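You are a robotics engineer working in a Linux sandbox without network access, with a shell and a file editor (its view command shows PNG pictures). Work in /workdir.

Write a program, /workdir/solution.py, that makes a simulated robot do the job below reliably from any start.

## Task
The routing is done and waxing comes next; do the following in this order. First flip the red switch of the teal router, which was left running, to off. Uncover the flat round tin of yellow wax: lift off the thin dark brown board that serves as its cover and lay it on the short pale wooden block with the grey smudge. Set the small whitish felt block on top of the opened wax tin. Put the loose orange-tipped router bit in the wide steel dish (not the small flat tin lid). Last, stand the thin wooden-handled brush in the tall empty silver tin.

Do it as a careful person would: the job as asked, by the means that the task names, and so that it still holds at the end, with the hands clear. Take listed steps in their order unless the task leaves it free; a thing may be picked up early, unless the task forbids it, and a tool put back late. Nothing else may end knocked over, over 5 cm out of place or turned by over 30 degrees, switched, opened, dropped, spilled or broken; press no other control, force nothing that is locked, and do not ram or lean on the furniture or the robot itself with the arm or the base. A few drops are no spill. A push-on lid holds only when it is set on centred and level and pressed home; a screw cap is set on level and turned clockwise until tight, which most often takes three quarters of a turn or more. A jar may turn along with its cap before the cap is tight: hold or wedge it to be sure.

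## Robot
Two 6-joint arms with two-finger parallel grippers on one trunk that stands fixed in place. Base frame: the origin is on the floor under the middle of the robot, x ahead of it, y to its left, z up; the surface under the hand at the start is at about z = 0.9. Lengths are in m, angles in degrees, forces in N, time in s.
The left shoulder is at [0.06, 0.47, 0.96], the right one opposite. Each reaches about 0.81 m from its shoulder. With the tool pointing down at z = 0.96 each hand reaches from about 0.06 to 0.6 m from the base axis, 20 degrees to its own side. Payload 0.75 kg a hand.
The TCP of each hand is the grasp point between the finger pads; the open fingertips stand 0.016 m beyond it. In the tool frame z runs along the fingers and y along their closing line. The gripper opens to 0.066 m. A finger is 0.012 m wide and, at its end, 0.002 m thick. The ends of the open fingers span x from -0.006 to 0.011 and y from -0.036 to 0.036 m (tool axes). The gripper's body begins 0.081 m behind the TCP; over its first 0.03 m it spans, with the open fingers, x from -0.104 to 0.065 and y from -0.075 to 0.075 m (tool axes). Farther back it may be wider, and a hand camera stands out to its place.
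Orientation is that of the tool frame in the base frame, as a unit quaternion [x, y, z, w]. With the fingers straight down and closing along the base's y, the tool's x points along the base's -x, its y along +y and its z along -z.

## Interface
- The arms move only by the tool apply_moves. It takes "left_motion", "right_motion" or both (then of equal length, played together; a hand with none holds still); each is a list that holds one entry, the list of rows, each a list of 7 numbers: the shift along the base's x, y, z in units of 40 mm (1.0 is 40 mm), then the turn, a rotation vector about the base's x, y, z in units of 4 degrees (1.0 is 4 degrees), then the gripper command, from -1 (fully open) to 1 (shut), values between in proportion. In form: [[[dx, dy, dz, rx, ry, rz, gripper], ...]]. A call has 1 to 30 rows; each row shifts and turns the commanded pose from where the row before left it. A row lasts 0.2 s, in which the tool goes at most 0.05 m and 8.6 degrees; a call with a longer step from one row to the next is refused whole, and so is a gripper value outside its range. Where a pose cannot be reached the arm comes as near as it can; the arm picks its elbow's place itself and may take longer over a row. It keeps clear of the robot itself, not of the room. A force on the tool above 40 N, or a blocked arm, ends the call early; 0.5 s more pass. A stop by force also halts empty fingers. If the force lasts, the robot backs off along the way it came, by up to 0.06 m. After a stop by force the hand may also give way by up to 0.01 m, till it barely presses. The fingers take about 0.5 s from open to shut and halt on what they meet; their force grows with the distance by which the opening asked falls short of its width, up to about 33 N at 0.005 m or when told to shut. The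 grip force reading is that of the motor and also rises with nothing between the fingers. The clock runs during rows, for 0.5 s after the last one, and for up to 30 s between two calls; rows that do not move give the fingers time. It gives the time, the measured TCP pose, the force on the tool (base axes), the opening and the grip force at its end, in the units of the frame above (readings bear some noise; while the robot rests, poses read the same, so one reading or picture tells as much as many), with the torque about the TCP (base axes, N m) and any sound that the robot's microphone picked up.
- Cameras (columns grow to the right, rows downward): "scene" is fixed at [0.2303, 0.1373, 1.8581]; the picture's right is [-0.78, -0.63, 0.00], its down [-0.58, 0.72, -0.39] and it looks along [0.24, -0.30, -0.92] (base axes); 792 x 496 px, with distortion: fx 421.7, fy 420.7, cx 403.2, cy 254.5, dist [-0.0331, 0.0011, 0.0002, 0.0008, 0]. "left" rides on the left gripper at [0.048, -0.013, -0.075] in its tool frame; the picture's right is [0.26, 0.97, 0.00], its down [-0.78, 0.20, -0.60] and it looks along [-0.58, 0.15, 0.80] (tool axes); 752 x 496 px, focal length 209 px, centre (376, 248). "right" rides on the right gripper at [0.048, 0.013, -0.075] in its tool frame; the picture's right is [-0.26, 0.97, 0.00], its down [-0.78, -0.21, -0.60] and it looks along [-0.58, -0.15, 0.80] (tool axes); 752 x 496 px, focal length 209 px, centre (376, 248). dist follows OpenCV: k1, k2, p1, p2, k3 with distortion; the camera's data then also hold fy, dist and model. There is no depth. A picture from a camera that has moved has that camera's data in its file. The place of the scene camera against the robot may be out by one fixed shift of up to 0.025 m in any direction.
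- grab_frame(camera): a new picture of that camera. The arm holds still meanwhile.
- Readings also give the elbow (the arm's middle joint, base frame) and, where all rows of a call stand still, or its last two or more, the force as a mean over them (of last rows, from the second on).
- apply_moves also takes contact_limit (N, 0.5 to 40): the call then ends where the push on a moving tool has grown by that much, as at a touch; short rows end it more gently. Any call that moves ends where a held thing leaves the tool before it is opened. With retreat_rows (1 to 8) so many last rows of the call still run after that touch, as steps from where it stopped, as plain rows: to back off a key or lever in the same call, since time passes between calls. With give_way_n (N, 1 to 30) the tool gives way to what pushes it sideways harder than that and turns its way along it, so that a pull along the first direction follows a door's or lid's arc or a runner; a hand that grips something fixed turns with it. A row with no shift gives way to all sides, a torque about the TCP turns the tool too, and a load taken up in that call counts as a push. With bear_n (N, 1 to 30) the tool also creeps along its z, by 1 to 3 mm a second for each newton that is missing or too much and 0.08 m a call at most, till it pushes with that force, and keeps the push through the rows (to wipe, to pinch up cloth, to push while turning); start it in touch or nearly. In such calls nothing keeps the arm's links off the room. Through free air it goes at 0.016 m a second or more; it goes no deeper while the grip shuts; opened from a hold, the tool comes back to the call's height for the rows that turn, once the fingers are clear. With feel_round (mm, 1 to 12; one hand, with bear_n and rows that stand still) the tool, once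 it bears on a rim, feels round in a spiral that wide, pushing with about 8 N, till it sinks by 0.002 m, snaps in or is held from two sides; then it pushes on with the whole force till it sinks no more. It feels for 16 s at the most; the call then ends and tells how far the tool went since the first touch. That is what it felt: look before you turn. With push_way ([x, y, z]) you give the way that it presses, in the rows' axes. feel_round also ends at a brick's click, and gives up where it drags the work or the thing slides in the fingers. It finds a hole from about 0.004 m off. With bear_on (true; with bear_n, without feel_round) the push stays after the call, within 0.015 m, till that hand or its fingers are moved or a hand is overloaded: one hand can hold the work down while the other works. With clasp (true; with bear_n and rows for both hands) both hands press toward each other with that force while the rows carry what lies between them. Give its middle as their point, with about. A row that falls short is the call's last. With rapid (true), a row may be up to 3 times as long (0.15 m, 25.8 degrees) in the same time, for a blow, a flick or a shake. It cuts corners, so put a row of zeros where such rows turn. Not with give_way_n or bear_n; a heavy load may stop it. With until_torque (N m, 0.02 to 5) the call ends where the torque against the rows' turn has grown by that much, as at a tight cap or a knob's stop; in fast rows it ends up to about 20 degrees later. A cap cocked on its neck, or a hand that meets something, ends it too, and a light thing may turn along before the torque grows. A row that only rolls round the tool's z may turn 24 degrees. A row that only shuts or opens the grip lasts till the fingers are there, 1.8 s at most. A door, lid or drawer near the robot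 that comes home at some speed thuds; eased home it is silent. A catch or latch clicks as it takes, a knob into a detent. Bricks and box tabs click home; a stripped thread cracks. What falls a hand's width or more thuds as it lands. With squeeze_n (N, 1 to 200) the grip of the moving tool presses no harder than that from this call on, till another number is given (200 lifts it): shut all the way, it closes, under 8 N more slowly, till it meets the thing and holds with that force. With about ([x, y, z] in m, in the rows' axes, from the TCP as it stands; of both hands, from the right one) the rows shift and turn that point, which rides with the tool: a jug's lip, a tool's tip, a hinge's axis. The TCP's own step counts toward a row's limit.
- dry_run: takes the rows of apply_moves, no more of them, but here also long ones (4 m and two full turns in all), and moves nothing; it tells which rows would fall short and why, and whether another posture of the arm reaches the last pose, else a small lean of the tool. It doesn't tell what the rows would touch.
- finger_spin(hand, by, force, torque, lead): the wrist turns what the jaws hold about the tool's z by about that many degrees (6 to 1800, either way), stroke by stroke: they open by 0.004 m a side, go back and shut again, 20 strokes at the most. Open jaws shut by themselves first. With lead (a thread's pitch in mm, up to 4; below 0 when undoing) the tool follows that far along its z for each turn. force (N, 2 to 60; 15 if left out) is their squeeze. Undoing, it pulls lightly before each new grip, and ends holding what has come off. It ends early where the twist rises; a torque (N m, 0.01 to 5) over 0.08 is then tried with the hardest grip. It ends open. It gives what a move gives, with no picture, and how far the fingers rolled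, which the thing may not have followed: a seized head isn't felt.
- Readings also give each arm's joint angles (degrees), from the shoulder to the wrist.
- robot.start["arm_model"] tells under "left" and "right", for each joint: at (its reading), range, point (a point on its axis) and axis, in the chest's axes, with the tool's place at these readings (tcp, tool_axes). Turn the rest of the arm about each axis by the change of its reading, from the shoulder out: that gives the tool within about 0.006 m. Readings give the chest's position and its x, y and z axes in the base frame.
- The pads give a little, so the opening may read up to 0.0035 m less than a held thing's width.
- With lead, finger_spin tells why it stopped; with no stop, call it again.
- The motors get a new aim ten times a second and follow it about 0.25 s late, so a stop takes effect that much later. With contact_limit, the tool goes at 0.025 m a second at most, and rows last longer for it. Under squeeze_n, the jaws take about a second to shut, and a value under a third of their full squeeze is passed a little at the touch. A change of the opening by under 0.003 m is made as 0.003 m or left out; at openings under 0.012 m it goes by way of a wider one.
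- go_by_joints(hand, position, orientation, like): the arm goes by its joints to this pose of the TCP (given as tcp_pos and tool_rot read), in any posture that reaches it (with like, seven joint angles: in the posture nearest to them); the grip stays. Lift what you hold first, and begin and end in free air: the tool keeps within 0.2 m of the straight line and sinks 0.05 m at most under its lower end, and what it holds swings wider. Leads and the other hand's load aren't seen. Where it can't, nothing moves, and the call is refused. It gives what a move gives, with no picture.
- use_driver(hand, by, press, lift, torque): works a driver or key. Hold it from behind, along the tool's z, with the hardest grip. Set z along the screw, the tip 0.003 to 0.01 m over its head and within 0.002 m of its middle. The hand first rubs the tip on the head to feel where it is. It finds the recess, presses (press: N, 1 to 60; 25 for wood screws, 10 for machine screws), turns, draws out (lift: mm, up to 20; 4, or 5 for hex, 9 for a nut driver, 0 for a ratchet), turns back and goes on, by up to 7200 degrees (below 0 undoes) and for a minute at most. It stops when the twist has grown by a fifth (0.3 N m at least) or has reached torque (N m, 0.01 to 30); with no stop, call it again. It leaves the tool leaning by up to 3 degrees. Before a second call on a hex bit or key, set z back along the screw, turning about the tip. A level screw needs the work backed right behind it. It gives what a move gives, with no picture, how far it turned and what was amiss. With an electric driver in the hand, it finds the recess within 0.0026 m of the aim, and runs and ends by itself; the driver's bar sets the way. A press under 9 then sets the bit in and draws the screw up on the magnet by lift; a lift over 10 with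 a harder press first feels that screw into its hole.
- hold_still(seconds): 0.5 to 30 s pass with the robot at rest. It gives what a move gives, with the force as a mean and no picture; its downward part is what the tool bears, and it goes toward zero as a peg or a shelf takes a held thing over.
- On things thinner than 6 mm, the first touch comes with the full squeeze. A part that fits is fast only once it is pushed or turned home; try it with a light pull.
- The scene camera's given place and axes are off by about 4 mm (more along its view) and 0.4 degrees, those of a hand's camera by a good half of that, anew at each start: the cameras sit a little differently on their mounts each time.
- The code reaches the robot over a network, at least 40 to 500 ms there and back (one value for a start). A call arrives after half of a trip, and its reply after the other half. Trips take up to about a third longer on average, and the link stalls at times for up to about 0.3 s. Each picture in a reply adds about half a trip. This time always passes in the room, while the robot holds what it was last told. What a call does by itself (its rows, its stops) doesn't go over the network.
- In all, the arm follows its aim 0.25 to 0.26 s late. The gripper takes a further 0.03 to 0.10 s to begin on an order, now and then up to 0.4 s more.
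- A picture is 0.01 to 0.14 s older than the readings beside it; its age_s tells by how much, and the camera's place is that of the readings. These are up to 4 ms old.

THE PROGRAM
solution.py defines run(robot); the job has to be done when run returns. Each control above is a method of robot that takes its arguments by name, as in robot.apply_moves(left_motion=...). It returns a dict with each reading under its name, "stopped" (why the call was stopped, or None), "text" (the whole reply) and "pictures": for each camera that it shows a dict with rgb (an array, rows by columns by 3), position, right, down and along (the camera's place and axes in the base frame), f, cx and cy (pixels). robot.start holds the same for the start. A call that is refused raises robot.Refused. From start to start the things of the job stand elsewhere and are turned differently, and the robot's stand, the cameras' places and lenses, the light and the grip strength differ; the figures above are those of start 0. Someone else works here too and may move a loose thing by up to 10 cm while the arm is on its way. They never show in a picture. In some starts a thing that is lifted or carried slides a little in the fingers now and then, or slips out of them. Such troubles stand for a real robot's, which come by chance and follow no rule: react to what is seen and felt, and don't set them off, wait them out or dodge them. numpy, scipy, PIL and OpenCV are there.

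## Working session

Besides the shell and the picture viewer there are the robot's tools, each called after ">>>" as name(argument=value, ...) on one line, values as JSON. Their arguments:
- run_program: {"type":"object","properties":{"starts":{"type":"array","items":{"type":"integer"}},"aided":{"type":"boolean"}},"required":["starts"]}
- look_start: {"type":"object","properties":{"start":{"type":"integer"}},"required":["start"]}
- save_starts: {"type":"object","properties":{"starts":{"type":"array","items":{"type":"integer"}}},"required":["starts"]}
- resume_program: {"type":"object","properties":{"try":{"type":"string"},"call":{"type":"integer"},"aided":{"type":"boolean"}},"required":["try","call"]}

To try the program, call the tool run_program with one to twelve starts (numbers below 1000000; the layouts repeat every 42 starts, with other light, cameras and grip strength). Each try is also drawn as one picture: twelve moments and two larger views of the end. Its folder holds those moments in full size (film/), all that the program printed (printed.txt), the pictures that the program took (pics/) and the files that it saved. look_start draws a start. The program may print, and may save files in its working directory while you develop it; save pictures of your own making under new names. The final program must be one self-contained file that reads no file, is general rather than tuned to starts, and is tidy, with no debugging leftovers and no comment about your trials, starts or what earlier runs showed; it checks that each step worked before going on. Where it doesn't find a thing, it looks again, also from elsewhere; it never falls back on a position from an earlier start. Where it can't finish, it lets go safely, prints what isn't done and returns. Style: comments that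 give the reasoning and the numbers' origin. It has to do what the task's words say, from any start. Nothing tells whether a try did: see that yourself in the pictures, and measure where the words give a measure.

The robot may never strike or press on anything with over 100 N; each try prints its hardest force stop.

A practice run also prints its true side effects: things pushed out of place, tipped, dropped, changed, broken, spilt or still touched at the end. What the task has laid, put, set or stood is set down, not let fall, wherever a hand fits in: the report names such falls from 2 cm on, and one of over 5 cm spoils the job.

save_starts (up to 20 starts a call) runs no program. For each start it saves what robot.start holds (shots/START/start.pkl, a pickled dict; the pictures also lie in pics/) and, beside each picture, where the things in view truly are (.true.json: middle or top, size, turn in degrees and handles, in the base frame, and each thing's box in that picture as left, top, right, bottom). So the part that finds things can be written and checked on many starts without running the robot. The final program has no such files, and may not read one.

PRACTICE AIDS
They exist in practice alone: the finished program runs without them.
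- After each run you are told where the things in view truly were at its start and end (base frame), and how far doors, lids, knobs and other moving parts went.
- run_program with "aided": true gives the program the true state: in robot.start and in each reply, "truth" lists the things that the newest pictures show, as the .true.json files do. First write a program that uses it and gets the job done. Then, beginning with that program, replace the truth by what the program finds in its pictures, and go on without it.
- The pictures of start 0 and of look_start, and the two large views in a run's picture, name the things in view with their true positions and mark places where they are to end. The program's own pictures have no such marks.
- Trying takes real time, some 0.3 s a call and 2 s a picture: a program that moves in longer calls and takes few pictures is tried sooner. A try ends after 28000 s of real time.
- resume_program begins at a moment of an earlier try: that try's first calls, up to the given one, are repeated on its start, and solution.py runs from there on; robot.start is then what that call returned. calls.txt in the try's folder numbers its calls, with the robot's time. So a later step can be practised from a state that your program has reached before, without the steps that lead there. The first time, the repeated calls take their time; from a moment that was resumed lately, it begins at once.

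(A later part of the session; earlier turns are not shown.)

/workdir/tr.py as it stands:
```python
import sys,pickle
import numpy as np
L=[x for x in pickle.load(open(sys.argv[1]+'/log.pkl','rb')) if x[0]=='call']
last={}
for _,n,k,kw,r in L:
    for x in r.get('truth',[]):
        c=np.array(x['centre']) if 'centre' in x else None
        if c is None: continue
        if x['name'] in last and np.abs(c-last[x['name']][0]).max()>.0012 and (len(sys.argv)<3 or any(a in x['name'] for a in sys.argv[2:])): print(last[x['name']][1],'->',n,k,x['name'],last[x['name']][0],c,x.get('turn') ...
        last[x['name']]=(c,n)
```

>>> run_program(starts=[0,1,22,13,26,32], aided=true)

```text
start 0: the program ran to its end; ended at 549 s after 227 calls; force stops 0; side effects: none; picture: runs/010_start0/film.png
truly, at the start (base frame, m): router switch middle [0.504, -0.05, 1.04], turned to 24.0 degrees (shut -24.0, open 24.0); walnut scrap middle [0.46, 0.14, 0.936], turned -90.0 degrees; maple offcut middle [0.661, 0.181, 0.91], turned -21.0 degrees; hard felt block middle [0.534, 0.04, 0.91], turned -141.0 degrees; open wax tin middle [0.46, 0.14, 0.915], turned -90.0 degrees; widest router bit middle [0.365, -0.176, 0.93], turned -23.0 degrees; steel parts dish middle [0.428, -0.304, 0.921], turned -176.0 degrees; glue brush middle [0.52, -0.188, 0.904], turned 176.0 degrees; brush tin middle [0.727, -0.248, 0.942], turned -32.0 degrees; blue-banded battery middle [0.55, -0.05, 1.099], turned -90.0 degrees; plunge router middle [0.55, -0.05, 1.005], turned -90.0 degrees; router base middle [0.549, -0.051, 0.912], slid to -0.0 (shut 0.0, open 0.014)
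truly, at the end (base frame, m): router switch middle [0.504, -0.05, 1.03], turned to -24.0 degrees (shut -24.0, open 24.0); walnut scrap middle [0.661, 0.18, 0.926], turned -21.0 degrees; maple offcut middle [0.661, 0.181, 0.91], turned -21.0 degrees; hard felt block middle [0.46, 0.141, 0.94], turned 151.0 degrees; open wax tin middle [0.461, 0.139, 0.915], turned -90.0 degrees; widest router bit middle [0.437, -0.311, 0.923], turned 106.0 degrees; steel parts dish middle [0.428, -0.304, 0.921], turned -176.0 degrees; glue brush middle [0.71, -0.26, 0.979], turned -145.0 degrees; brush tin middle [0.727, -0.248, 0.942], turned -32.0 degrees; glue-specked bar clamp bar middle [0.5, 0.596, 0.917], slid to 0.1159 (shut 0.0, open 0.198)
truly, parts that move: router switch turns from -24 (shut) to 24 (open) degrees: 24 at the start, -24 to 24 on the way, -24 at the end; router base slides from 0 (shut) to 14 (open) mm: -0 at the start, -0 to 0.8 on the way, -0 at the end; glue-specked bar clamp release lever turns from 0 (shut) to 10 (open) degrees: -0 at the start, -0 to -0 on the way, -0 at the end; glue-specked bar clamp trigger turns from 0 (shut) to 20 (open) degrees: -0 at the start, -0 to -0 on the way, -0 at the end; glue-specked bar clamp bar slides from 0 (shut) to 198 (open) mm: 115.9 at the start, 115.9 to 115.9 on the way, 115.9 at the end; router bit turns from 0 (shut) to 360 (open) degrees: 159553 at the start, 159553 to 184503 on the way, 184503 at the end
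169 TROUBLE the tall tin is nowhere to be seen
204 TROUBLE the tall tin is nowhere to be seen
215 TROUBLE no hand can get at the brush
219 TROUBLE no hand can get at the brush
223 TROUBLE no hand can get at the brush
Not done: check the brush
END sim 543 real 530 cpu 82

start 1: the program ran to its end; ended at 450 s after 196 calls; force stops 0; side effects: none; picture: runs/010_start1/film.png
truly, at the start (base frame, m): router switch middle [0.504, 0.0, 1.04], turned to 24.0 degrees (shut -24.0, open 24.0); walnut scrap middle [0.46, 0.19, 0.936], turned -90.0 degrees; maple offcut middle [0.711, 0.305, 0.91], turned 150.0 degrees; hard felt block middle [0.435, 0.031, 0.91], turned -134.0 degrees; open wax tin middle [0.46, 0.19, 0.915], turned -90.0 degrees; widest router bit middle [0.469, -0.059, 0.93], turned -13.0 degrees; steel parts dish middle [0.382, -0.24, 0.921], turned -165.0 degrees; glue brush middle [0.326, 0.005, 0.904], turned -99.0 degrees; brush tin middle [0.634, -0.31, 0.942], turned 57.0 degrees; blue-banded battery middle [0.55, 0.0, 1.099], turned -90.0 degrees; plunge router middle [0.55, 0.0, 1.005], turned -90.0 degrees; router base middle [0.549, -0.001, 0.912], slid to -0.0 (shut 0.0, open 0.014)
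truly, at the end (base frame, m): router switch middle [0.504, 0.0, 1.03], turned to -24.0 degrees (shut -24.0, open 24.0); walnut scrap middle [0.71, 0.304, 0.926], turned -28.0 degrees; maple offcut middle [0.709, 0.302, 0.91], turned 152.0 degrees; hard felt block middle [0.459, 0.188, 0.94], turned 125.0 degrees; open wax tin middle [0.46, 0.19, 0.915], turned -90.0 degrees; widest router bit middle [0.383, -0.233, 0.923], turned -63.0 degrees; steel parts dish middle [0.382, -0.24, 0.921], turned -165.0 degrees; glue brush middle [0.638, -0.31, 0.99], turned 64.0 degrees; brush tin middle [0.634, -0.31, 0.942], turned 57.0 degrees; glue-specked bar clamp middle [0.366, 0.636, 0.917], turned -95.0 degrees; glue-specked bar clamp trigger middle [0.379, 0.592, 0.917], turned to -0.0 degrees (shut 0.0, open 20.0); glue-specked bar clamp release lever middle [0.388, 0.629, 0.917], turned to -0.0 degrees (shut 0.0, open 10.0); steel rule middle [0.46, 0.657, 0.921], turned -148.0 degrees; glue-specked bar clamp bar middle [0.5, 0.646, 0.917], slid to 0.1159 (shut 0.0, open 0.198)
truly, parts that move: router switch turns from -24 (shut) to 24 (open) degrees: 24 at the start, -24 to 24 on the way, -24 at the end; router base slides from 0 (shut) to 14 (open) mm: -0 at the start, -0 to -0 on the way, -0 at the end; glue-specked bar clamp trigger turns from 0 (shut) to 20 (open) degrees: -0 at the start, -0 to -0 on the way, -0 at the end; glue-specked bar clamp release lever turns from 0 (shut) to 10 (open) degrees: -0 at the start, -0 to -0 on the way, -0 at the end; glue-specked bar clamp bar slides from 0 (shut) to 198 (open) mm: 115.9 at the start, 115.9 to 115.9 on the way, 115.9 at the end; router bit turns from 0 (shut) to 360 (open) degrees: 169364 at the start,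 169364 to 210113 on the way, 210113 at the end
 58 TROUBLE the fingers missed the felt
 72 TROUBLE the fingers missed the felt
 84 TROUBLE the fingers missed the felt
 98 TROUBLE the fingers missed the felt
110 TROUBLE the fingers missed the felt
All done.
END sim 441 real 456 cpu 45

start 22: the program ran to its end; ended at 294 s after 140 calls; force stops 0; side effects: none; picture: runs/010_start22/film.png
truly, at the start (base frame, m): router switch middle [0.504, -0.05, 1.04], turned to 24.0 degrees (shut -24.0, open 24.0); walnut scrap middle [0.46, 0.14, 0.936], turned -90.0 degrees; maple offcut middle [0.652, 0.165, 0.91], turned -15.0 degrees; hard felt block middle [0.5, 0.027, 0.91], turned 56.0 degrees; open wax tin middle [0.46, 0.14, 0.915], turned -90.0 degrees; widest router bit middle [0.544, -0.219, 0.93], turned -32.0 degrees; steel parts dish middle [0.438, -0.346, 0.921], turned -122.0 degrees; glue brush middle [0.384, -0.066, 0.904], turned -178.0 degrees; brush tin middle [0.609, -0.334, 0.942], turned -33.0 degrees; glue-specked bar clamp trigger middle [0.379, 0.542, 0.917], turned to -0.0 degrees (shut 0.0, open 20.0); glue-specked bar clamp middle [0.366, 0.586, 0.917], turned -95.0 degrees; glue-specked bar clamp release lever middle [0.388, 0.579, 0.917], turned to -0.0 degrees (shut 0.0, open 10.0); blue-banded battery middle [0.55, -0.05, 1.099], turned -90.0 degrees; steel rule middle [0.46, 0.607, 0.921], turned -148.0 degrees; plunge router middle [0.55, -0.05, 1.005], turned -90.0 degrees; glue-specked bar clamp bar middle [0.5, 0.596, 0.917], slid to 0.1159 (shut 0.0, open 0.198)
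truly, at the end (base frame, m): router switch middle [0.504, -0.05, 1.03], turned to -24.0 degrees (shut -24.0, open 24.0); walnut scrap middle [0.653, 0.164, 0.926], turned -15.0 degrees; maple offcut middle [0.652, 0.165, 0.91], turned -15.0 degrees; hard felt block middle [0.462, 0.145, 0.94], turned 172.0 degrees; open wax tin middle [0.46, 0.145, 0.915], turned -90.0 degrees; widest router bit middle [0.443, -0.339, 0.923], turned 105.0 degrees; steel parts dish middle [0.438, -0.346, 0.921], turned -122.0 degrees; glue brush middle [0.601, -0.353, 0.979], turned -111.0 degrees; brush tin middle [0.609, -0.334, 0.942], turned -33.0 degrees; glue-specked bar clamp middle [0.366, 0.586, 0.917], turned -95.0 degrees; glue-specked bar clamp trigger middle [0.379, 0.542, 0.917], turned to -0.0 degrees (shut 0.0, open 20.0); glue-specked bar clamp bar middle [0.5, 0.596, 0.917], slid to 0.1159 (shut 0.0, open 0.198)
truly, parts that move: router switch turns from -24 (shut) to 24 (open) degrees: 24 at the start, -24 to 24 on the way, -24 at the end; glue-specked bar clamp trigger turns from 0 (shut) to 20 (open) degrees: -0 at the start, -0 to -0 on the way, -0 at the end; glue-specked bar clamp release lever turns from 0 (shut) to 10 (open) degrees: -0 at the start, -0 to -0 on the way, -0 at the end; glue-specked bar clamp bar slides from 0 (shut) to 198 (open) mm: 115.9 at the start, 115.9 to 115.9 on the way, 115.9 at the end; router base slides from 0 (shut) to 14 (open) mm: -0 at the start, -0 to 0.9 on the way, -0 at the end; router bit turns from 0 (shut) to 360 (open) degrees: 155329 at the start, 155329 to 195013 on the way, 195013 at the end
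All done.
END sim 286 real 335 cpu 39

start 13: the program ran to its end; ended at 278 s after 103 calls; force stops 0; side effects: none; picture: runs/010_start13/film.png
truly, at the start (base frame, m): router switch middle [0.504, 0.1, 1.04], turned to 24.0 degrees (shut -24.0, open 24.0); walnut scrap middle [0.46, 0.29, 0.936], turned -90.0 degrees; maple offcut middle [0.599, 0.209, 0.91], turned -27.0 degrees; hard felt block middle [0.329, 0.108, 0.91], turned 104.0 degrees; open wax tin middle [0.46, 0.29, 0.915], turned -90.0 degrees; widest router bit middle [0.556, -0.041, 0.93], turned -9.0 degrees; steel parts dish middle [0.406, -0.188, 0.921], turned 123.0 degrees; glue brush middle [0.527, 0.04, 0.904], turned -173.0 degrees; brush tin middle [0.579, -0.105, 0.942], turned -175.0 degrees; blue-banded battery middle [0.55, 0.1, 1.099], turned -90.0 degrees; plunge router middle [0.55, 0.1, 1.005], turned -90.0 degrees; router base middle [0.549, 0.099, 0.912], slid to -0.0 (shut 0.0, open 0.014); wax tin lid middle [0.609, -0.375, 0.904], turned -90.0 degrees
truly, at the end (base frame, m): router switch middle [0.504, 0.1, 1.03], turned to -24.0 degrees (shut -24.0, open 24.0); walnut scrap middle [0.598, 0.208, 0.926], turned -57.0 degrees; maple offcut middle [0.599, 0.209, 0.91], turned -27.0 degrees; hard felt block middle [0.46, 0.29, 0.94], turned 160.0 degrees; open wax tin middle [0.46, 0.29, 0.915], turned -90.0 degrees; widest router bit middle [0.556, -0.041, 0.93], turned -9.0 degrees; steel parts dish middle [0.406, -0.188, 0.921], turned 123.0 degrees; glue brush middle [0.527, 0.04, 0.904], turned -173.0 degrees; brush tin middle [0.579, -0.105, 0.942], turned -175.0 degrees; glue-specked bar clamp trigger middle [0.379, 0.692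, 0.917], turned to -0.0 degrees (shut 0.0, open 20.0); glue-specked bar clamp middle [0.366, 0.736, 0.917], turned -95.0 degrees; glue-specked bar clamp release lever middle [0.388, 0.729, 0.917], turned to -0.0 degrees (shut 0.0, open 10.0); steel rule middle [0.46, 0.757, 0.921], turned -148.0 degrees; glue-specked bar clamp bar middle [0.5, 0.746, 0.917], slid to 0.1159 (shut 0.0, open 0.198)
truly, parts that move: router switch turns from -24 (shut) to 24 (open) degrees: 24 at the start, -24 to 24 on the way, -24 at the end; router base slides from 0 (shut) to 14 (open) mm: -0 at the start, -0 to 0.7 on the way, -0 at the end; glue-specked bar clamp trigger turns from 0 (shut) to 20 (open) degrees: -0 at the start, -0 to -0 on the way, -0 at the end; glue-specked bar clamp release lever turns from 0 (shut) to 10 (open) degrees: -0 at the start, -0 to -0 on the way, -0 at the end; glue-specked bar clamp bar slides from 0 (shut) to 198 (open) mm: 115.9 at the start, 115.9 to 115.9 on the way, 115.9 at the end; router bit turns from 0 (shut) to 360 (open) degrees: 157590 at the start, 157590 to 189825 on the way, 189825 at the end
 70 TROUBLE the bit is not where it was
 75 TROUBLE the bit is not where it was
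 79 TROUBLE the bit is not where it was
 83 TROUBLE the bit is not where it was
 88 TROUBLE the bit is not where it was
Not done: move the bit to the dish, move the brush to the tall tin, check the board, check the felt, check the bit, check the brush
END sim 278 real 282 cpu 31

start 26: the program ran to its end; ended at 263 s after 123 calls; force stops 0; side effects: none; picture: runs/010_start26/film.png
truly, at the start (base frame, m): router switch middle [0.504, -0.05, 1.04], turned to 24.0 degrees (shut -24.0, open 24.0); walnut scrap middle [0.46, 0.14, 0.936], turned -90.0 degrees; maple offcut middle [0.718, 0.253, 0.91], turned 161.0 degrees; hard felt block middle [0.478, -0.046, 0.91], turned 102.0 degrees; open wax tin middle [0.46, 0.14, 0.915], turned -90.0 degrees; widest router bit middle [0.432, -0.194, 0.93], turned -9.0 degrees; steel parts dish middle [0.374, -0.332, 0.921], turned -54.0 degrees; glue brush middle [0.493, -0.141, 0.904], turned -173.0 degrees; brush tin middle [0.626, -0.377, 0.942], turned -103.0 degrees; glue-specked bar clamp trigger middle [0.379, 0.542, 0.917], turned to -0.0 degrees (shut 0.0, open 20.0); glue-specked bar clamp middle [0.366, 0.586, 0.917], turned -95.0 degrees; glue-specked bar clamp release lever middle [0.388, 0.579, 0.917], turned to -0.0 degrees (shut 0.0, open 10.0); blue-banded battery middle [0.55, -0.05, 1.099], turned -90.0 degrees; steel rule middle [0.46, 0.607, 0.921], turned -148.0 degrees; plunge router middle [0.55, -0.05, 1.005], turned -90.0 degrees; glue-specked bar clamp bar middle [0.5, 0.596, 0.917], slid to 0.1159 (shut 0.0, open 0.198)
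truly, at the end (base frame, m): router switch middle [0.504, -0.05, 1.03], turned to -24.0 degrees (shut -24.0, open 24.0); walnut scrap middle [0.718, 0.255, 0.926], turned -4.0 degrees; maple offcut middle [0.718, 0.254, 0.91], turned 161.0 degrees; hard felt block middle [0.457, 0.139, 0.94], turned 129.0 degrees; open wax tin middle [0.46, 0.14, 0.915], turned -90.0 degrees; widest router bit middle [0.377, -0.34, 0.923], turned -16.0 degrees; steel parts dish middle [0.374, -0.332, 0.921], turned -54.0 degrees; glue brush middle [0.638, -0.393, 0.979], turned -52.0 degrees; brush tin middle [0.626, -0.377, 0.942], turned -103.0 degrees; glue-specked bar clamp middle [0.366, 0.586, 0.917], turned -95.0 degrees; glue-specked bar clamp release lever middle [0.388, 0.579, 0.917], turned to -0.0 degrees (shut 0.0, open 10.0); glue-specked bar clamp trigger middle [0.379, 0.542, 0.917], turned to -0.0 degrees (shut 0.0, open 20.0); steel rule middle [0.46, 0.607, 0.921], turned -148.0 degrees; glue-specked bar clamp bar middle [0.5, 0.596, 0.917], slid to 0.1159 (shut 0.0, open 0.198)
truly, parts that move: router switch turns from -24 (shut) to 24 (open) degrees: 24 at the start, -24 to 24 on the way, -24 at the end; glue-specked bar clamp trigger turns from 0 (shut) to 20 (open) degrees: -0 at the start, -0 to -0 on the way, -0 at the end; glue-specked bar clamp release lever turns from 0 (shut) to 10 (open) degrees: -0 at the start, -0 to -0 on the way, -0 at the end; glue-specked bar clamp bar slides from 0 (shut) to 198 (open) mm: 115.9 at the start, 115.9 to 115.9 on the way, 115.9 at the end; router base slides from 0 (shut) to 14 (open) mm: -0 at the start, -0 to 1.9 on the way, -0 at the end; router bit turns from 0 (shut) to 360 (open) degrees: 156493 at the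 start, 156493 to 188694 on the way, 188694 at the end
All done.
END sim 254 real 303 cpu 39

start 32: the program ran to its end; ended at 261 s after 131 calls; force stops 0; side effects: none; picture: runs/010_start32/film.png
truly, at the start (base frame, m): router switch middle [0.504, 0.0, 1.04], turned to 24.0 degrees (shut -24.0, open 24.0); walnut scrap middle [0.46, 0.19, 0.936], turned -90.0 degrees; maple offcut middle [0.726, 0.246, 0.91], turned 33.0 degrees; hard felt block middle [0.354, 0.069, 0.91], turned 56.0 degrees; open wax tin middle [0.46, 0.19, 0.915], turned -90.0 degrees; widest router bit middle [0.42, -0.131, 0.93], turned -160.0 degrees; steel parts dish middle [0.47, -0.25, 0.921], turned -90.0 degrees; glue brush middle [0.338, -0.256, 0.904], turned 77.0 degrees; brush tin middle [0.626, -0.259, 0.942], turned -161.0 degrees; glue-specked bar clamp trigger middle [0.379, 0.592, 0.917], turned to -0.0 degrees (shut 0.0, open 20.0); glue-specked bar clamp middle [0.366, 0.636, 0.917], turned -95.0 degrees; glue-specked bar clamp release lever middle [0.388, 0.629, 0.917], turned to -0.0 degrees (shut 0.0, open 10.0); blue-banded battery middle [0.55, 0.0, 1.099], turned -90.0 degrees; steel rule middle [0.46, 0.657, 0.921], turned -148.0 degrees; plunge router middle [0.55, 0.0, 1.005], turned -90.0 degrees; glue-specked bar clamp bar middle [0.5, 0.646, 0.917], slid to 0.1159 (shut 0.0, open 0.198)
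truly, at the end (base frame, m): router switch middle [0.504, 0.0, 1.03], turned to -24.0 degrees (shut -24.0, open 24.0); walnut scrap middle [0.727, 0.245, 0.926], turned -12.0 degrees; maple offcut middle [0.726, 0.246, 0.91], turned 33.0 degrees; hard felt block middle [0.46, 0.192, 0.94], turned -4.0 degrees; open wax tin middle [0.46, 0.19, 0.915], turned -90.0 degrees; widest router bit middle [0.471, -0.254, 0.923], turned -137.0 degrees; steel parts dish middle [0.47, -0.25, 0.921], turned -90.0 degrees; glue brush middle [0.632, -0.26, 0.99], turned -22.0 degrees; brush tin middle [0.626, -0.259, 0.942], turned -161.0 degrees; glue-specked bar clamp middle [0.366, 0.636, 0.917], turned -95.0 degrees; glue-specked bar clamp trigger middle [0.379, 0.592, 0.917], turned to -0.0 degrees (shut 0.0, open 20.0); glue-specked bar clamp release lever middle [0.388, 0.629, 0.917], turned to -0.0 degrees (shut 0.0, open 10.0); steel rule middle [0.46, 0.657, 0.921], turned -148.0 degrees; glue-specked bar clamp bar middle [0.5, 0.646, 0.917], slid to 0.1159 (shut 0.0, open 0.198)
truly, parts that move: router switch turns from -24 (shut) to 24 (open) degrees: 24 at the start, -24 to 24 on the way, -24 at the end; glue-specked bar clamp trigger turns from 0 (shut) to 20 (open) degrees: -0 at the start, -0 to -0 on the way, -0 at the end; glue-specked bar clamp release lever turns from 0 (shut) to 10 (open) degrees: -0 at the start, -0 to -0 on the way, -0 at the end; glue-specked bar clamp bar slides from 0 (shut) to 198 (open) mm: 115.9 at the start, 115.9 to 115.9 on the way, 115.9 at the end; router base slides from 0 (shut) to 14 (open) mm: -0 at the start, -0 to 1.7 on the way, -0 at the end; router bit turns from 0 (shut) to 360 (open) degrees: 151870 at the start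, 151870 to 193683 on the way, 193683 at the end
All done.
END sim 253 real 306 cpu 33
```

```bash
cd /workdir && export OMP_NUM_THREADS=1 && d(){ awk -v a=$2 -v b=$3 '$1+0>=a && $1+0<=b' runs/$1/dbg.txt | grep -v " route " | cut -c1-${4:-190}; }; d 010_start0 125 172; echo; d 010_start1 48 74; echo; d 010_start13 64 80
```

```text
126 t250 look right 1.4s  brush 0.12/0.7 mv40 e[25 18 10] 
129 t263 look scene 2.6s  board 0.88/1.0 mv1 e[ 3 10  1] block 0.59/1.0 mv0 e[ 2 12  0] tall tin?! 0.30/1.0 mv0 e[8 6 0] brush?! 0.04/1.0 mv0 e[25 18 10] 
130 t263 look scene 2.8s  board 0.88/1.0 mv0 e[ 3 10  1] block 0.58/1.0 mv0 e[ 2 12  0] tall tin?! 0.30/1.0 mv0 e[8 6 0] brush?! 0.04/1.0 mv0 e[25 18 10] felt 0.65/1.0 mv1 e[2 8 0] 
131 t263 look scene 2.6s  board 0.88/1.0 mv0 e[ 3 10  1] block 0.59/1.0 mv0 e[ 2 12  0] tall tin?! 0.29/1.0 mv0 e[8 6 0] bit 0.54/1.0 mv1 e[ 6  1 -3] brush?! 0.04/1.0 mv0 e[25 18 10] felt 0.
132 t263 look scene 2.5s  board 0.88/1.0 mv0 e[ 3 10  1] block 0.59/1.0 mv0 e[ 2 12  0] tall tin?! 0.31/1.0 mv0 e[8 6 0] brush?! 0.04/1.0 mv0 e[25 18 10] felt 0.65/1.0 mv0 e[2 8 0] 
134 t278 look right 1.5s  brush?! 0.11/1.0 mv0 e[25 18 10] 
136 t284 look scene 4.1s  brush 0.50/1.0 mv303 e[ 105 -160  -75] 
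138 t292 look right 0.2s  tall tin?! 0.10/1.0 mv0 e[8 6 0] 
140 t296 look scene 0.3s  tall tin?! 0.31/1.0 mv0 e[8 6 0] 
142 t300 look left 0.3s  tall tin?! 0.00/0.0 mv0 e[8 6 0] 
145 t308 look right 0.3s  tall tin?! 0.12/1.0 mv0 e[8 6 0] 
148 t317 look left 0.3s  tall tin?! 0.20/0.2 mv0 e[8 6 0] 
151 t328 look right 0.4s  tall tin?! 0.38/0.6 mv0 e[8 6 0] 
154 t337 look left 0.3s  tall tin?! 0.00/0.0 mv0 e[8 5 0] 
157 t345 look right 0.3s  tall tin?! 0.20/1.0 mv0 e[8 5 0] 
160 t353 look left 0.4s  tall tin?! 0.00/0.0 mv0 e[8 6 0] 
163 t363 look right 0.4s  tall tin?! 0.68/0.4 mv0 e[8 5 0] 
166 t374 look left 0.3s  tall tin?! 0.00/0.0 mv0 e[8 5 0] 
169 t383 look right 0.3s  tall tin?! 0.03/0.5 mv0 e[8 5 0] 
169 TROUBLE the tall tin is nowhere to be seen
171 t387 look scene 2.5s  board 0.88/1.0 mv0 e[ 3 10  1] block 0.59/1.0 mv1 e[ 2 10  0] tall tin?! 0.29/1.0 mv0 e[8 5 0] brush 0.47/1.0 mv5 e[ 107 -161  -75] 

 48 t112 look left 0.1s  board 0.95/1.0 mv3 e[ 1 14  1] 
 50 t117 look scene 0.7s  board 0.92/1.0 mv1 e[ 1 13  2] wax tin 0.80/1.0 mv1 e[ 1  9 -1] block 0.54/0.8 mv1 e[ 3 16  0] tall tin 0.85/1.0 mv0 e[11  6  0] bit 0.75/1.0 mv2 e[6 8 0] felt 0.75
 50 pick felt left cost 3.3 az 8 tilt 19 q [ 55  41  56 -17  75 -84] into wax tin leg [-16  -2  59] 0.5s
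 53 t128 look left 0.2s  felt 0.74/1.0 mv2 e[ 5  8 -1] 
 53 pick felt left cost 3.3 az 7 tilt 19 q [ 55  40  57 -17  74 -85] into wax tin leg [-16  -2  59] 0.2s
 54   reach x1 miss 2.3 [ 0.8 -1.5 -0.5] F [-3.7, 3.3, 3.5]
 55 t131 look left 0.1s  felt 0.76/1.0 mv1 e[ 6  8 -1] 
 57   reach x2 miss 1.3 [-0.4 -0.8 -0.3] F [7.8, -14.2, 12.4]
 58   shut 49.5
 58 TROUBLE the fingers missed the felt
 60   reach x1 miss 2.8 [ 0.9  1.7 -1.2] F [0.9, 0.3, -9.2]
 63 t149 look scene 0.7s  board 0.92/1.0 mv0 e[ 2 13  2] wax tin 0.80/1.0 mv0 e[ 1  9 -1] block 0.52/0.8 mv1 e[ 3 15  0] tall tin 0.85/1.0 mv0 e[10  7  0] bit 0.74/1.0 mv1 e[6 8 0] felt 0.74
 63 pick felt left cost 3.3 az 8 tilt 19 q [ 55  40  58 -17  74 -84] into wax tin leg [ 0  0 62] 0.4s
 66 t159 look left 0.2s  felt 0.76/1.0 mv2 e[ 5  9 -1] 
 66 pick felt left cost 3.4 az 7 tilt 19 q [ 55  40  58 -17  74 -85] into wax tin leg [ 0  0 62] 0.2s
 68   reach x2 miss 0.9 [ 0.6 -0.3 -0.4] F [-11.0, 14.5, -3.9]
 69 t163 look left 0.2s  felt 0.76/1.0 mv2 e[ 6  8 -2] 
 71   reach x2 miss 1.7 [-0.8 -0.9  0.6] F [11.2, -19.4, 16.2]
 72   shut 49.5
 72 TROUBLE the fingers missed the felt
 74   reach x1 miss 4.1 [ 0.3  1.8 -2.9] F [-0.4, 1.0, -9.8]

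 64   reach x1 miss 2.6 [ 0.8 -0.1 -2.2] F [0.9, -0.6, -7.8]
 65 t138 look left 0.2s  felt 0.74/1.0 mv3 e[ 4  6 -1] 
 67 t143 look scene 0.8s  bit 0.47/1.0 mv1 e[5 4 0] 
 67 pick bit right cost 6.3 az 9 tilt 72 q [ 53  40  77 -93  41 110] into dish leg [ 0  0 62] 0.1s
 67 pick bit right cost 5.9 az 9 tilt 72 q [ 53  40  77 -93  41 110] into bench leg [ 0  0 62] 0.1s
 70 t157 look right 0.1s  bit? 0.06/1.0 mv2 e[7 5 0] 
 70 TROUBLE the bit is not where it was
 71   reach x1 miss 2.6 [ 0.4 -2.4 -0.6] F [8.0, 16.3, -4.6]
 73 t165 look scene 0.8s  board 0.88/0.7 mv0 e[5 8 0] block 0.49/0.5 mv0 e[6 7 0] tall tin 0.85/1.0 mv0 e[7 5 0] bit 0.49/1.0 mv3 e[7 5 0] brush 0.75/0.9 mv0 e[6 6 0] 
 73 pick bit right cost 7.9 az -2 tilt 72 q [ 56  47  64 -82  54 103] into dish leg [ 0  0 62] 0.1s
 73 pick bit right cost 7.5 az -2 tilt 72 q [ 56  47  64 -82  54 103] into bench leg [ 0  0 62] 0.1s
 75 t173 look right 0.1s  bit? 0.06/1.0 mv0 e[7 5 0] 
 75 TROUBLE the bit is not where it was
 77 t179 look scene 0.8s  board 0.88/0.7 mv0 e[5 8 0] block 0.48/0.5 mv0 e[6 7 0] tall tin 0.85/1.0 mv0 e[7 5 0] bit 0.48/1.0 mv0 e[7 5 0] brush 0.76/0.9 mv0 e[6 6 0] 
 77 pick bit right cost 8.0 az -2 tilt 72 q [ 56  47  63 -82  55 103] into dish leg [ 0  0 62] 0.1s
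 77 pick bit right cost 7.7 az -2 tilt 72 q [ 56  47  63 -82  55 103] into bench leg [ 0  0 62] 0.1s
 79 t187 look right 0.1s  bit? 0.18/1.0 mv3 e[4 4 0] 
 79 TROUBLE the bit is not where it was
```

```bash
cd /workdir && export OMP_NUM_THREADS=1 && cat > d <<'E'
#!/bin/bash
r=$(ls -d /workdir/runs/$(printf %03d $((10#${1%.*})))_start${1#*.})
awk -v a=$2 -v b=$3 '$1+0>=a && $1+0<=b' $r/dbg.txt | grep -v " route " | cut -c1-${4:-190}
E
chmod +x d; ./d 10.0 45 75; python3 tr.py runs/010_start1 felt
```

```text
 45 t99 look scene 0.8s  board 0.88/1.0 mv1 e[0 9 2] block 0.58/1.0 mv1 e[ 0 10  1] felt 0.65/0.9 mv1 e[ 1  7 -1] 
 45 pick felt left cost 28.2 az 9 tilt 56 q [ 55  46  62 -61  58 103] into wax tin leg [-41  -6  40] 0.7s
 45 pick felt left cost 28.6 az 9 tilt 56 q [ 55  46  62 -61  58 103] into bench leg [-41  -6  40] 0.4s
 45 drag  left cost 2.7 az 0 tilt 45 q [ 53  42  62 -44  55  72] into None leg [-130    0    0] 1.0s
 47 t108 look left 0.2s  felt 0.75/1.0 mv2 e[ 1  7 -1] 
 47 drag  left cost 2.8 az 0 tilt 45 q [ 53  42  61 -44  55  72] into None leg [-130    0    0] 0.8s
 48   shut 0.0
 49   reach x1 miss 1.7 [-0.2  1.3 -0.7] F [-13.6, 19.3, -1.3]
 50 t112 look left 0.1s  felt 0.70/0.9 mv0 e[ 1  7 -1] 
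 53   reach x3 miss 3.9 [ 1.1 -1.6  2.6] F [7.9, -12.8, 9.7]
 55   reach x1 miss 21.3 [ -8.6  -1.4 -17.4] F [2.4, -7.3, -6.7]
 57 t125 look left 0.1s  felt 0.74/1.0 mv10 e[ 4  3 -1] 
 59 t131 look scene 0.8s  block 0.58/1.0 mv0 e[1 9 1] felt 0.70/1.0 mv4 e[ 2  5 -1] 
 59 pick felt left cost 1.8 az -7 tilt 12 q [ 55  33  69 -10  70 100] into wax tin leg [ 0  0 62] 0.3s
 61 t137 look left 0.2s  felt 0.71/1.0 mv3 e[ 0  5 -1] 
 61 pick felt left cost 1.9 az -6 tilt 12 q [ 55  33  69 -10  70 101] into wax tin leg [ 0  0 62] 0.3s
 62   reach x1 miss 1.6 [-0.7 -0.5  0.9] F [1.8, -4.5, 6.4]
 63 t139 look left 0.1s  felt 0.67/1.0 mv0 e[ 0  4 -2] 
 64   reach x1 miss 1.5 [-0.6 -0.5  0.9] F [2.5, -5.4, 10.7]
 65   shut 46.0
 66   reach x1 miss 0.9 [-0.7  0.3  0.2] F [-1.9, 2.4, -10.0]
 67   reach x1 miss 1.9 [ 0.7  1.  -1.3] F [-1.3, 2.0, -10.4]
 68 t146 look left 0.3s  felt 0.50/1.0 mv2 e[0 4 0] 
 68 leave  left cost 0.0 az -36 tilt 8 q [40 28 72 -1 73 12] into wax tin leg [ 0  0 62] 0.0s
 70 t150 look left 0.4s  wax tin 0.81/0.7 mv1 e[-1  5  0] felt 0.50/1.0 mv3 e[-2  4  2] 
 70 leave  left cost 0.1 az -42 tilt 8 q [40 28 71  0 73 11] into wax tin leg [ 0  0 62] 0.0s
 72 t152 look left 0.3s  wax tin 0.75/0.7 mv1 e[-1  6  0] felt 0.56/1.0 mv2 e[-1  5  0] 
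 72 leave  left cost 0.2 az -55 tilt 7 q [39 28 71  2 74 11] into wax tin leg [ 0  0 62] 0.0s
 72   reach x0 miss 2.3 [ 0.3 -0.2 -0.3] F 
 73   reach x1 miss 0.9 [-0.4 -0.2 -0.5] F [3.3, -3.7, 7.5]
 74   reach x1 miss 5.3 [ 1.3 -0.4  4.5] F [7.2, -5.8, 14.7]
124 -> 125 apply_moves hard felt block [0.435 0.032 0.91 ] [0.437 0.032 0.91 ] None
125 -> 126 apply_moves hard felt block [0.437 0.032 0.91 ] [0.437 0.031 0.914] None
126 -> 127 apply_moves hard felt block [0.437 0.031 0.914] [0.433 0.029 0.97 ] None
128 -> 129 apply_moves hard felt block [0.433 0.029 0.971] [0.383 0.158 1.   ] None
129 -> 130 apply_moves hard felt block [0.383 0.158 1.   ] [0.37  0.224 1.002] None
131 -> 132 apply_moves hard felt block [0.369 0.224 1.002] [0.459 0.188 1.005] None
133 -> 134 apply_moves hard felt block [0.46  0.188 1.004] [0.458 0.19  1.002] None
134 -> 135 apply_moves hard felt block [0.458 0.19  1.002] [0.46  0.191 0.957] None
135 -> 136 apply_moves hard felt block [0.46  0.191 0.957] [0.459 0.188 0.954] None
136 -> 137 apply_moves hard felt block [0.459 0.188 0.954] [0.458 0.188 0.942] None
137 -> 138 apply_moves hard felt block [0.458 0.188 0.942] [0.459 0.188 0.94 ] None
```

```bash
cd /workdir; ls; wc -l src/*; cat src/a_geometry.py src/b_shapes.py
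```

```text
build.py
cal.py
cal2.py
colst.py
crop.py
cz.py
d
ed.py
ex1.py
ex2.py
ex3.py
ex4.py
explore_head.py
fb.py
fing.py
fing2.py
fl.py
ft.py
ft2.py
geo.py
grid.py
jl.py
kin.py
lay.py
m1.py
mc.py
mont.py
outl.py
pics
rect.py
runs
rv.py
rv2.py
shots
sol.py
solution.py
src
src_bak1
start0
t0.py
tab.py
tb.py
tp.py
tplan.py
tr.py
ts.py
v
zoom.py
  136 src/a_geometry.py
  151 src/b_shapes.py
  238 src/c_seeing.py
  339 src/d_belief.py
  381 src/e_planner.py
  109 src/f_arms.py
  306 src/g_job.py
   79 src/z_dev.py
 1739 total
"""Switch the router off, open the wax tin, and put felt, router bit and brush in their places.

Every thing is a rigid shape model. One Kalman filter (Belief) fits the models' edges to the
pictures, and so learns where the things are, how the cameras sit and how far the joints'
readings are off. The Planner tries many grasps, set-downs and ways against these models and
takes the one with the most room. Each step ends with a look, and is done again if it failed.
Lengths are in metres, angles in radians, poses are 4 x 4 matrices (or stacks of them).
"""
import copy
import itertools
from collections import namedtuple

import cv2
import numpy as np
from scipy import ndimage
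from scipy.spatial import ConvexHull
from scipy.spatial.transform import Rotation

BENCH = 0.9             # height of the bench top, from the robot's description
DEG = np.pi / 180
inv = np.linalg.inv


# ---------------------------------------------------------------- poses

def shift(x=0.0, y=0.0, z=0.0):
    offset = np.stack(np.broadcast_arrays(x, y, z), -1)
    pose = np.tile(np.eye(4), offset.shape[:-1] + (1, 1))
    pose[..., :3, 3] = offset
    return pose


def turn(axis, angle):
    i, j = {'x': (1, 2), 'y': (2, 0), 'z': (0, 1)}[axis]
    pose = np.tile(np.eye(4), np.shape(angle) + (1, 1))
    pose[..., i, i] = pose[..., j, j] = np.cos(angle)
    pose[..., j, i], pose[..., i, j] = np.sin(angle), -np.sin(angle)
    return pose


def pose_of(position, axes):
    pose = shift(*np.moveaxis(position, -1, 0))
    pose[..., :3, :3] = axes
    return pose


def bend(pose, step):
    """The pose shifted and turned about its own origin by a step (shift, rotation vector), or by each of many."""
    return pose_of(pose[:3, 3] + step[..., :3], Rotation.from_rotvec(step[..., 3:]).as_matrix() @ pose[:3, :3])


def step_between(a, b):
    """The step, in base axes, that bends pose a into pose b."""
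    turned = Rotation.from_matrix(b[..., :3, :3] @ np.swapaxes(a[..., :3, :3], -1, -2))
    return np.concatenate([(b - a)[..., :3, 3], turned.as_rotvec()], -1)


def apart(a, b):
    """How far two poses differ, counting a turn by what it does to a point 0.05 m out."""
    return length((b - a)[..., :3, 3]) + 0.05 * np.sqrt(((b - a)[..., :3, :3] ** 2).sum((-1, -2)) / 2)


def rotate(pose, vectors):
    return vectors @ np.swapaxes(pose[..., :3, :3], -1, -2)


def place(pose, points):
    return rotate(pose, points) + pose[..., None, :3, 3]


def dot(a, b):
    return np.einsum('...i,...i', a, b)


def length(vectors):
    return np.sqrt(dot(vectors, vectors))


def unit(vectors):
    return vectors / (length(vectors)[..., None] + 1e-12)


def combinations(*choices):
    """Every combination of the choices, as one flat array per choice."""
    return [grid.ravel() for grid in np.meshgrid(*choices, indexing='ij')]


# ---------------------------------------------------------------- arm kinematics

# Link lengths and the crank of the upper arm, worked out from robot.start["arm_model"].
UPPER_ARM, FOREARM, HAND, CRANK = 0.30585, 0.3, 0.1998, 11.227 * DEG
SIDES = {'left': -1, 'right': 1}        # the left arm's rolling joints count the other way
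# The joints' ranges, less room for the readings' error. The wrist also stays short of in line, where
# a small step of the tool asks for a large one of the joints. And the elbow stays well bent: friction
# reads as up to 22 N over the sine of its bend, which stops the arm (40 N) in free air at 44 degrees.
LOWEST = np.array([-120, -95, 47, -160, 14, -166]) * DEG
HIGHEST = np.array([120, 64, 165, 160, 118, 166]) * DEG


def shoulder(side):
    return np.array([0.06, -0.47 * SIDES[side], 0.96])


def links(side, joints):
    """Poses of the upper arm, the forearm and the tool."""
    s, q = SIDES[side], np.moveaxis(joints, -1, 0)
    upper = shift(*shoulder(side)) @ turn('z', s * q[0]) @ turn('y', q[1] + CRANK)
    fore = upper @ shift(z=UPPER_ARM) @ turn('y', q[2] - CRANK)
    wrist = fore @ shift(z=FOREARM) @ turn('z', s * q[3]) @ turn('y', q[4]) @ turn('z', s * q[5])
    return upper, fore, wrist @ shift(z=HAND)


def tool_at(side, joints):
    return links(side, joints)[2]


def joints_for(side, tool):
    """Joints (elbow up, wrist bent forward) for a tool pose; too far comes out as a straight elbow."""
    s = SIDES[side]
    wrist = tool[..., :3, 3] - HAND * tool[..., :3, 2] - shoulder(side)
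    reach = np.clip(length(wrist), 0.05, UPPER_ARM + FOREARM - 1e-6)
    azimuth = np.arctan2(wrist[..., 1], wrist[..., 0])
    polar = np.arctan2(length(wrist[..., :2]), wrist[..., 2])
    upper = polar - np.arccos((UPPER_ARM ** 2 + reach ** 2 - FOREARM ** 2) / (2 * UPPER_ARM * reach))
    fore = polar + np.arccos((FOREARM ** 2 + reach ** 2 - UPPER_ARM ** 2) / (2 * FOREARM * reach))
    m = turn('y', -fore) @ turn('z', -azimuth) @ tool
    return np.stack([s * azimuth, upper - CRANK, fore - upper + CRANK,
                     s * np.arctan2(m[..., 1, 2], m[..., 0, 2]), np.arccos(np.clip(m[..., 2, 2], -1, 1)),
                     s * np.arctan2(m[..., 2, 1], -m[..., 2, 0])], -1)


def pointing(azimuth, tilt, roll=0.0):
    """Tool axes with the fingers leaning by tilt from straight down towards the azimuth."""
    return turn('z', azimuth) @ turn('y', np.pi - tilt) @ turn('z', roll)


# ---------------------------------------------------------------- shapes

class Solid:
    """A convex body, with sample points on its edges and faces.

    colour names its entry in COLOURS. outline tells which edges show in a picture: 'all', only the
    'silhouette' (dark or rounded bodies), the 'rims' of a cup's mouth and floor, or None (a rough stand-in that only takes up room).
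    A hollow solid is a cup, open at its top.
    """

    def __init__(self, corners, colour=None, outline=None, hollow=False):
        self.corners = corners = np.array(corners, float)
        self.colour, self.outline, self.hollow = colour, outline, hollow
        hull = ConvexHull(corners)
        self.planes = np.unique(hull.equations.round(7), axis=0)
        self.centre = (corners.min(0) + corners.max(0)) / 2
        self.radius = length(corners - self.centre).max()
        edges, faces = [], []
        for i, triangle in enumerate(hull.simplices):
            normal = hull.equations[i, :3]
            for k, j in enumerate(hull.neighbors[i]):
                a, b = corners[np.delete(triangle, k)]
                if j > i and normal @ hull.equations[j, :3] < 0.9999:
                    n = max(1, round(length(b - a) / 0.004))
                    edges += [[a + (b - a) * (t + 0.5) / n, unit(b - a), normal, hull.equations[j, :3]]
                              for t in range(n)]
            a, b, c = corners[triangle]
            n = int(max(length(b - a), length(c - a), length(c - b)) / 0.004) + 1
            u, v = combinations(np.arange(n + 1) / n, np.arange(n + 1) / n)
            points = (a + np.outer(u, b - a) + np.outer(v, c - a))[u + v < 1.0001]
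            faces.append(np.c_[points, np.tile(normal, (len(points), 1))])
        self.edges = np.array(edges)            # point, tangent, and the two faces' normals
        self.faces = np.vstack(faces)           # point and normal
        # Spots for judging the colour keep away from the faces' rims, where pixels are mixed.
        points, normals = np.split(self.faces[::len(self.faces) // 400 + 1], 2, axis=1)
        outward = points - self.centre
        self.spots = points - 0.25 * (outward - normals * dot(outward, normals)[:, None]), normals

    def skin(self, spacing):
        """Points on the surface about this far apart, corners first."""
        points = np.vstack([self.corners, self.edges[:, 0], self.faces[:, :3]])
        return points[np.unique(np.round(points / spacing), axis=0, return_index=True)[1]]

    def distance(self, points):
        """Distance to the surface, negative inside; near an edge it errs on the safe side."""
        beyond = points @ self.planes[:, :3].T + self.planes[:, 3]
        if not self.hollow:
            return beyond.max(-1)
        wall = beyond[..., np.abs(self.planes[:, 2]) < 0.9].max(-1)
        return np.hypot(wall, np.maximum(points[..., 2] - self.corners[:, 2].max(), 0)) - 0.002

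    def hides(self, eye, points):
        """Which points have this body between them and the eye."""
        rays = points - eye
        to_centre = self.centre - eye
        along = np.clip(rays @ to_centre / length(rays) ** 2, 0, 1)
        near = length(rays * along[:, None] - to_centre) < self.radius
        slope = rays[near] @ self.planes[:, :3].T + 1e-12
        at = -(self.planes[:, :3] @ eye + self.planes[:, 3]) / slope
        entry, leave = np.where(slope < 0, at, -np.inf), np.where(slope > 0, at, np.inf).min(1)
        end = 1 - 0.002 / length(rays[near])    # a point does not hide behind its own surface
        hidden = (entry.max(1) < np.minimum(leave, end)) & (leave > 0)
        if self.hollow:
            hidden &= (self.planes[entry.argmax(1), 2] < 0.9) | (leave < end)
        near[near] = hidden
        return near


def box(x, y, z, **kind):
    """A box from its spans; a single number is a span that far to both sides."""
    spans = [(-s, s) if np.isscalar(s) else s for s in (x, y, z)]
    return Solid(list(itertools.product(*spans)), **kind)


def lathe(profile, pose=np.eye(4), facets=24, **kind):
    """A body of revolution about z from its (radius, z) profile."""
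    angles = np.arange(facets) * 2 * np.pi / facets
    rings = [np.c_[r * np.cos(angles), r * np.sin(angles), np.full(facets, z)] for r, z in profile]
    return Solid(place(pose, np.vstack(rings)), **kind)


def knob(y):
    return lathe([(0.011, -0.02), (0.0205, -0.008), (0.0205, 0.008), (0.011, 0.02)],
                 shift(0, y, 0.085) @ turn('x', 90 * DEG), 12, colour='black', outline='silhouette')


def paddle(angle):
    """The router's switch: it swings 24 degrees up (on) or down (off) about a pivot in the housing."""
    corners = box((-0.022, 0), 0.008, 0.003).corners
    return Solid(place(shift(-0.036, 0, 0.135) @ turn('y', angle), corners), 'red', 'silhouette')


PADDLE_ON, PADDLE_OFF = paddle(24 * DEG), paddle(-24 * DEG)

# The things' sizes, measured in calibrated close-ups. The origin is in the middle of each thing;
# the router's is under its base, with x pointing away from the switch.
SHAPES = {
    'router': [box(0.05, 0.033, (0.176, 0.222), colour='black', outline='silhouette'),      # battery
               box(0.041, 0.041, (0, 0.008), outline='silhouette'),                         # base
               knob(0.08), knob(-0.08),
               box(0.008, 0.062, (0.077, 0.093)),                                           # knobs' stems
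               box(0.034, 0.038, (0.008, 0.098)),                                           # posts, gearbox
               lathe([(0.036, 0.09), (0.036, 0.168)], facets=12),                           # motor
               box(0.047, 0.032, (0.168, 0.176)),                                           # collar
               PADDLE_ON],
    'board': [box(0.07, 0.025, 0.006, colour='walnut', outline='all')],
    'wax tin': [lathe([(0.042, -0.015), (0.042, 0.015)], facets=32, colour='wax', outline='all')],
    'block': [box(0.08, 0.029, 0.01, colour='maple', outline='all')],
    'dish': [lathe([(0.064, -0.01), (0.074, 0.021)], facets=48, colour='steel', outline='rims', hollow=True),
             lathe([(0.064, -0.021), (0.064, -0.01)])],                                     # its thick floor
    'tall tin': [lathe([(0.034, -0.0425), (0.034, 0.0425)], facets=32, colour='tin', outline='all', hollow=True)],
    'bit': [lathe([(0.009, 0.012), (0.009, 0.03)], facets=16, colour='orange', outline='silhouette'),
            lathe([(0.0032, -0.03), (0.0032, 0.012)], facets=8, outline='silhouette')],
    'brush': [box((-0.086, 0.041), 0.0062, 0.0035, colour='beech', outline='silhouette'),
              box((0.041, 0.063), 0.0072, 0.004, colour='steel', outline='silhouette'),
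              box((0.063, 0.086), 0.007, 0.0035, colour='bristle', outline='silhouette')],
    'felt': [box(0.0325, 0.0225, 0.01, colour='felt', outline='all')],
}
USED_FELT = [box(0.0325, 0.0225, 0.01, colour='used felt', outline='all')]       # it turns yellow on the wax
SKINS = {name: np.vstack([solid.skin(0.012) for solid in solids]) for name, solids in SHAPES.items()}

# The gripper in tool axes: the spans given in the robot's description, split up by what pictures show.
TIP, PAD_X, WIDEST = 0.016, 0.0025, 0.066       # fingertips' z, middle of the pads, full opening
PALM = [box(0.022, 0.075, (-0.1, -0.077)),                      # rail
        box((-0.062, 0.022), 0.024, (-0.135, -0.09)),           # motor
        box((-0.105, -0.06), 0.023, (-0.132, -0.085)),          # housing opposite the camera
        box(0.03, 0.03, (-0.23, -0.135))]                       # wrist
CAMERA_BODY = box((0.022, 0.065), 0.026, (-0.1, -0.074))
FINGERS = {s: Solid([(x, s * y, z) for xs, thick, z in [((-0.004, 0.009), 0.002, TIP), ((-0.027, 0.029), 0.028, -0.05),
                                                       ((-0.022, 0.022), 0.03, -0.077)]
                     for x in xs for y in (0, thick)]) for s in (-1, 1)}
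LINKS = [lathe([(0.045, 0), (0.045, UPPER_ARM)], facets=8), lathe([(0.04, -0.03), (0.035, FOREARM)], facets=8)]
PALM_SKIN = np.vstack([solid.skin(0.022) for solid in PALM + [CAMERA_BODY]])
FINGER_SKINS = {s: solid.skin(0.011) for s, solid in FINGERS.items()}
FOREARM_SKIN = LINKS[1].skin(0.04)
# A finger's outline as its own camera sees it (outer ridge, tip, inner edge), fitted to pictures.
FINGER_OUTLINE = np.array([[0.0178, 0.0237, -0.0334], [0.0075, 0.001, 0.0181],
                           [-0.0024, 0.0004, 0.0167], [-0.0254, 0.0066, -0.0495]])


def finger_edges(opening):
    """Points and tangents along both fingers' outlines."""
    lines = [(a + t * (b - a) + [0, opening / 2, 0], unit(b - a)) for a, b, count in
             zip(FINGER_OUTLINE, FINGER_OUTLINE[1:], (14, 3, 14)) for t in (np.arange(count) + 0.7) / (count + 0.7)]
    return np.vstack([lines, np.multiply(lines, [1, -1, 1])]).transpose(1, 0, 2)


def gripper_skin(opening):
    return np.vstack([skin + [0, s * opening / 2, 0] for s, skin in FINGER_SKINS.items()] + [PALM_SKIN])
```

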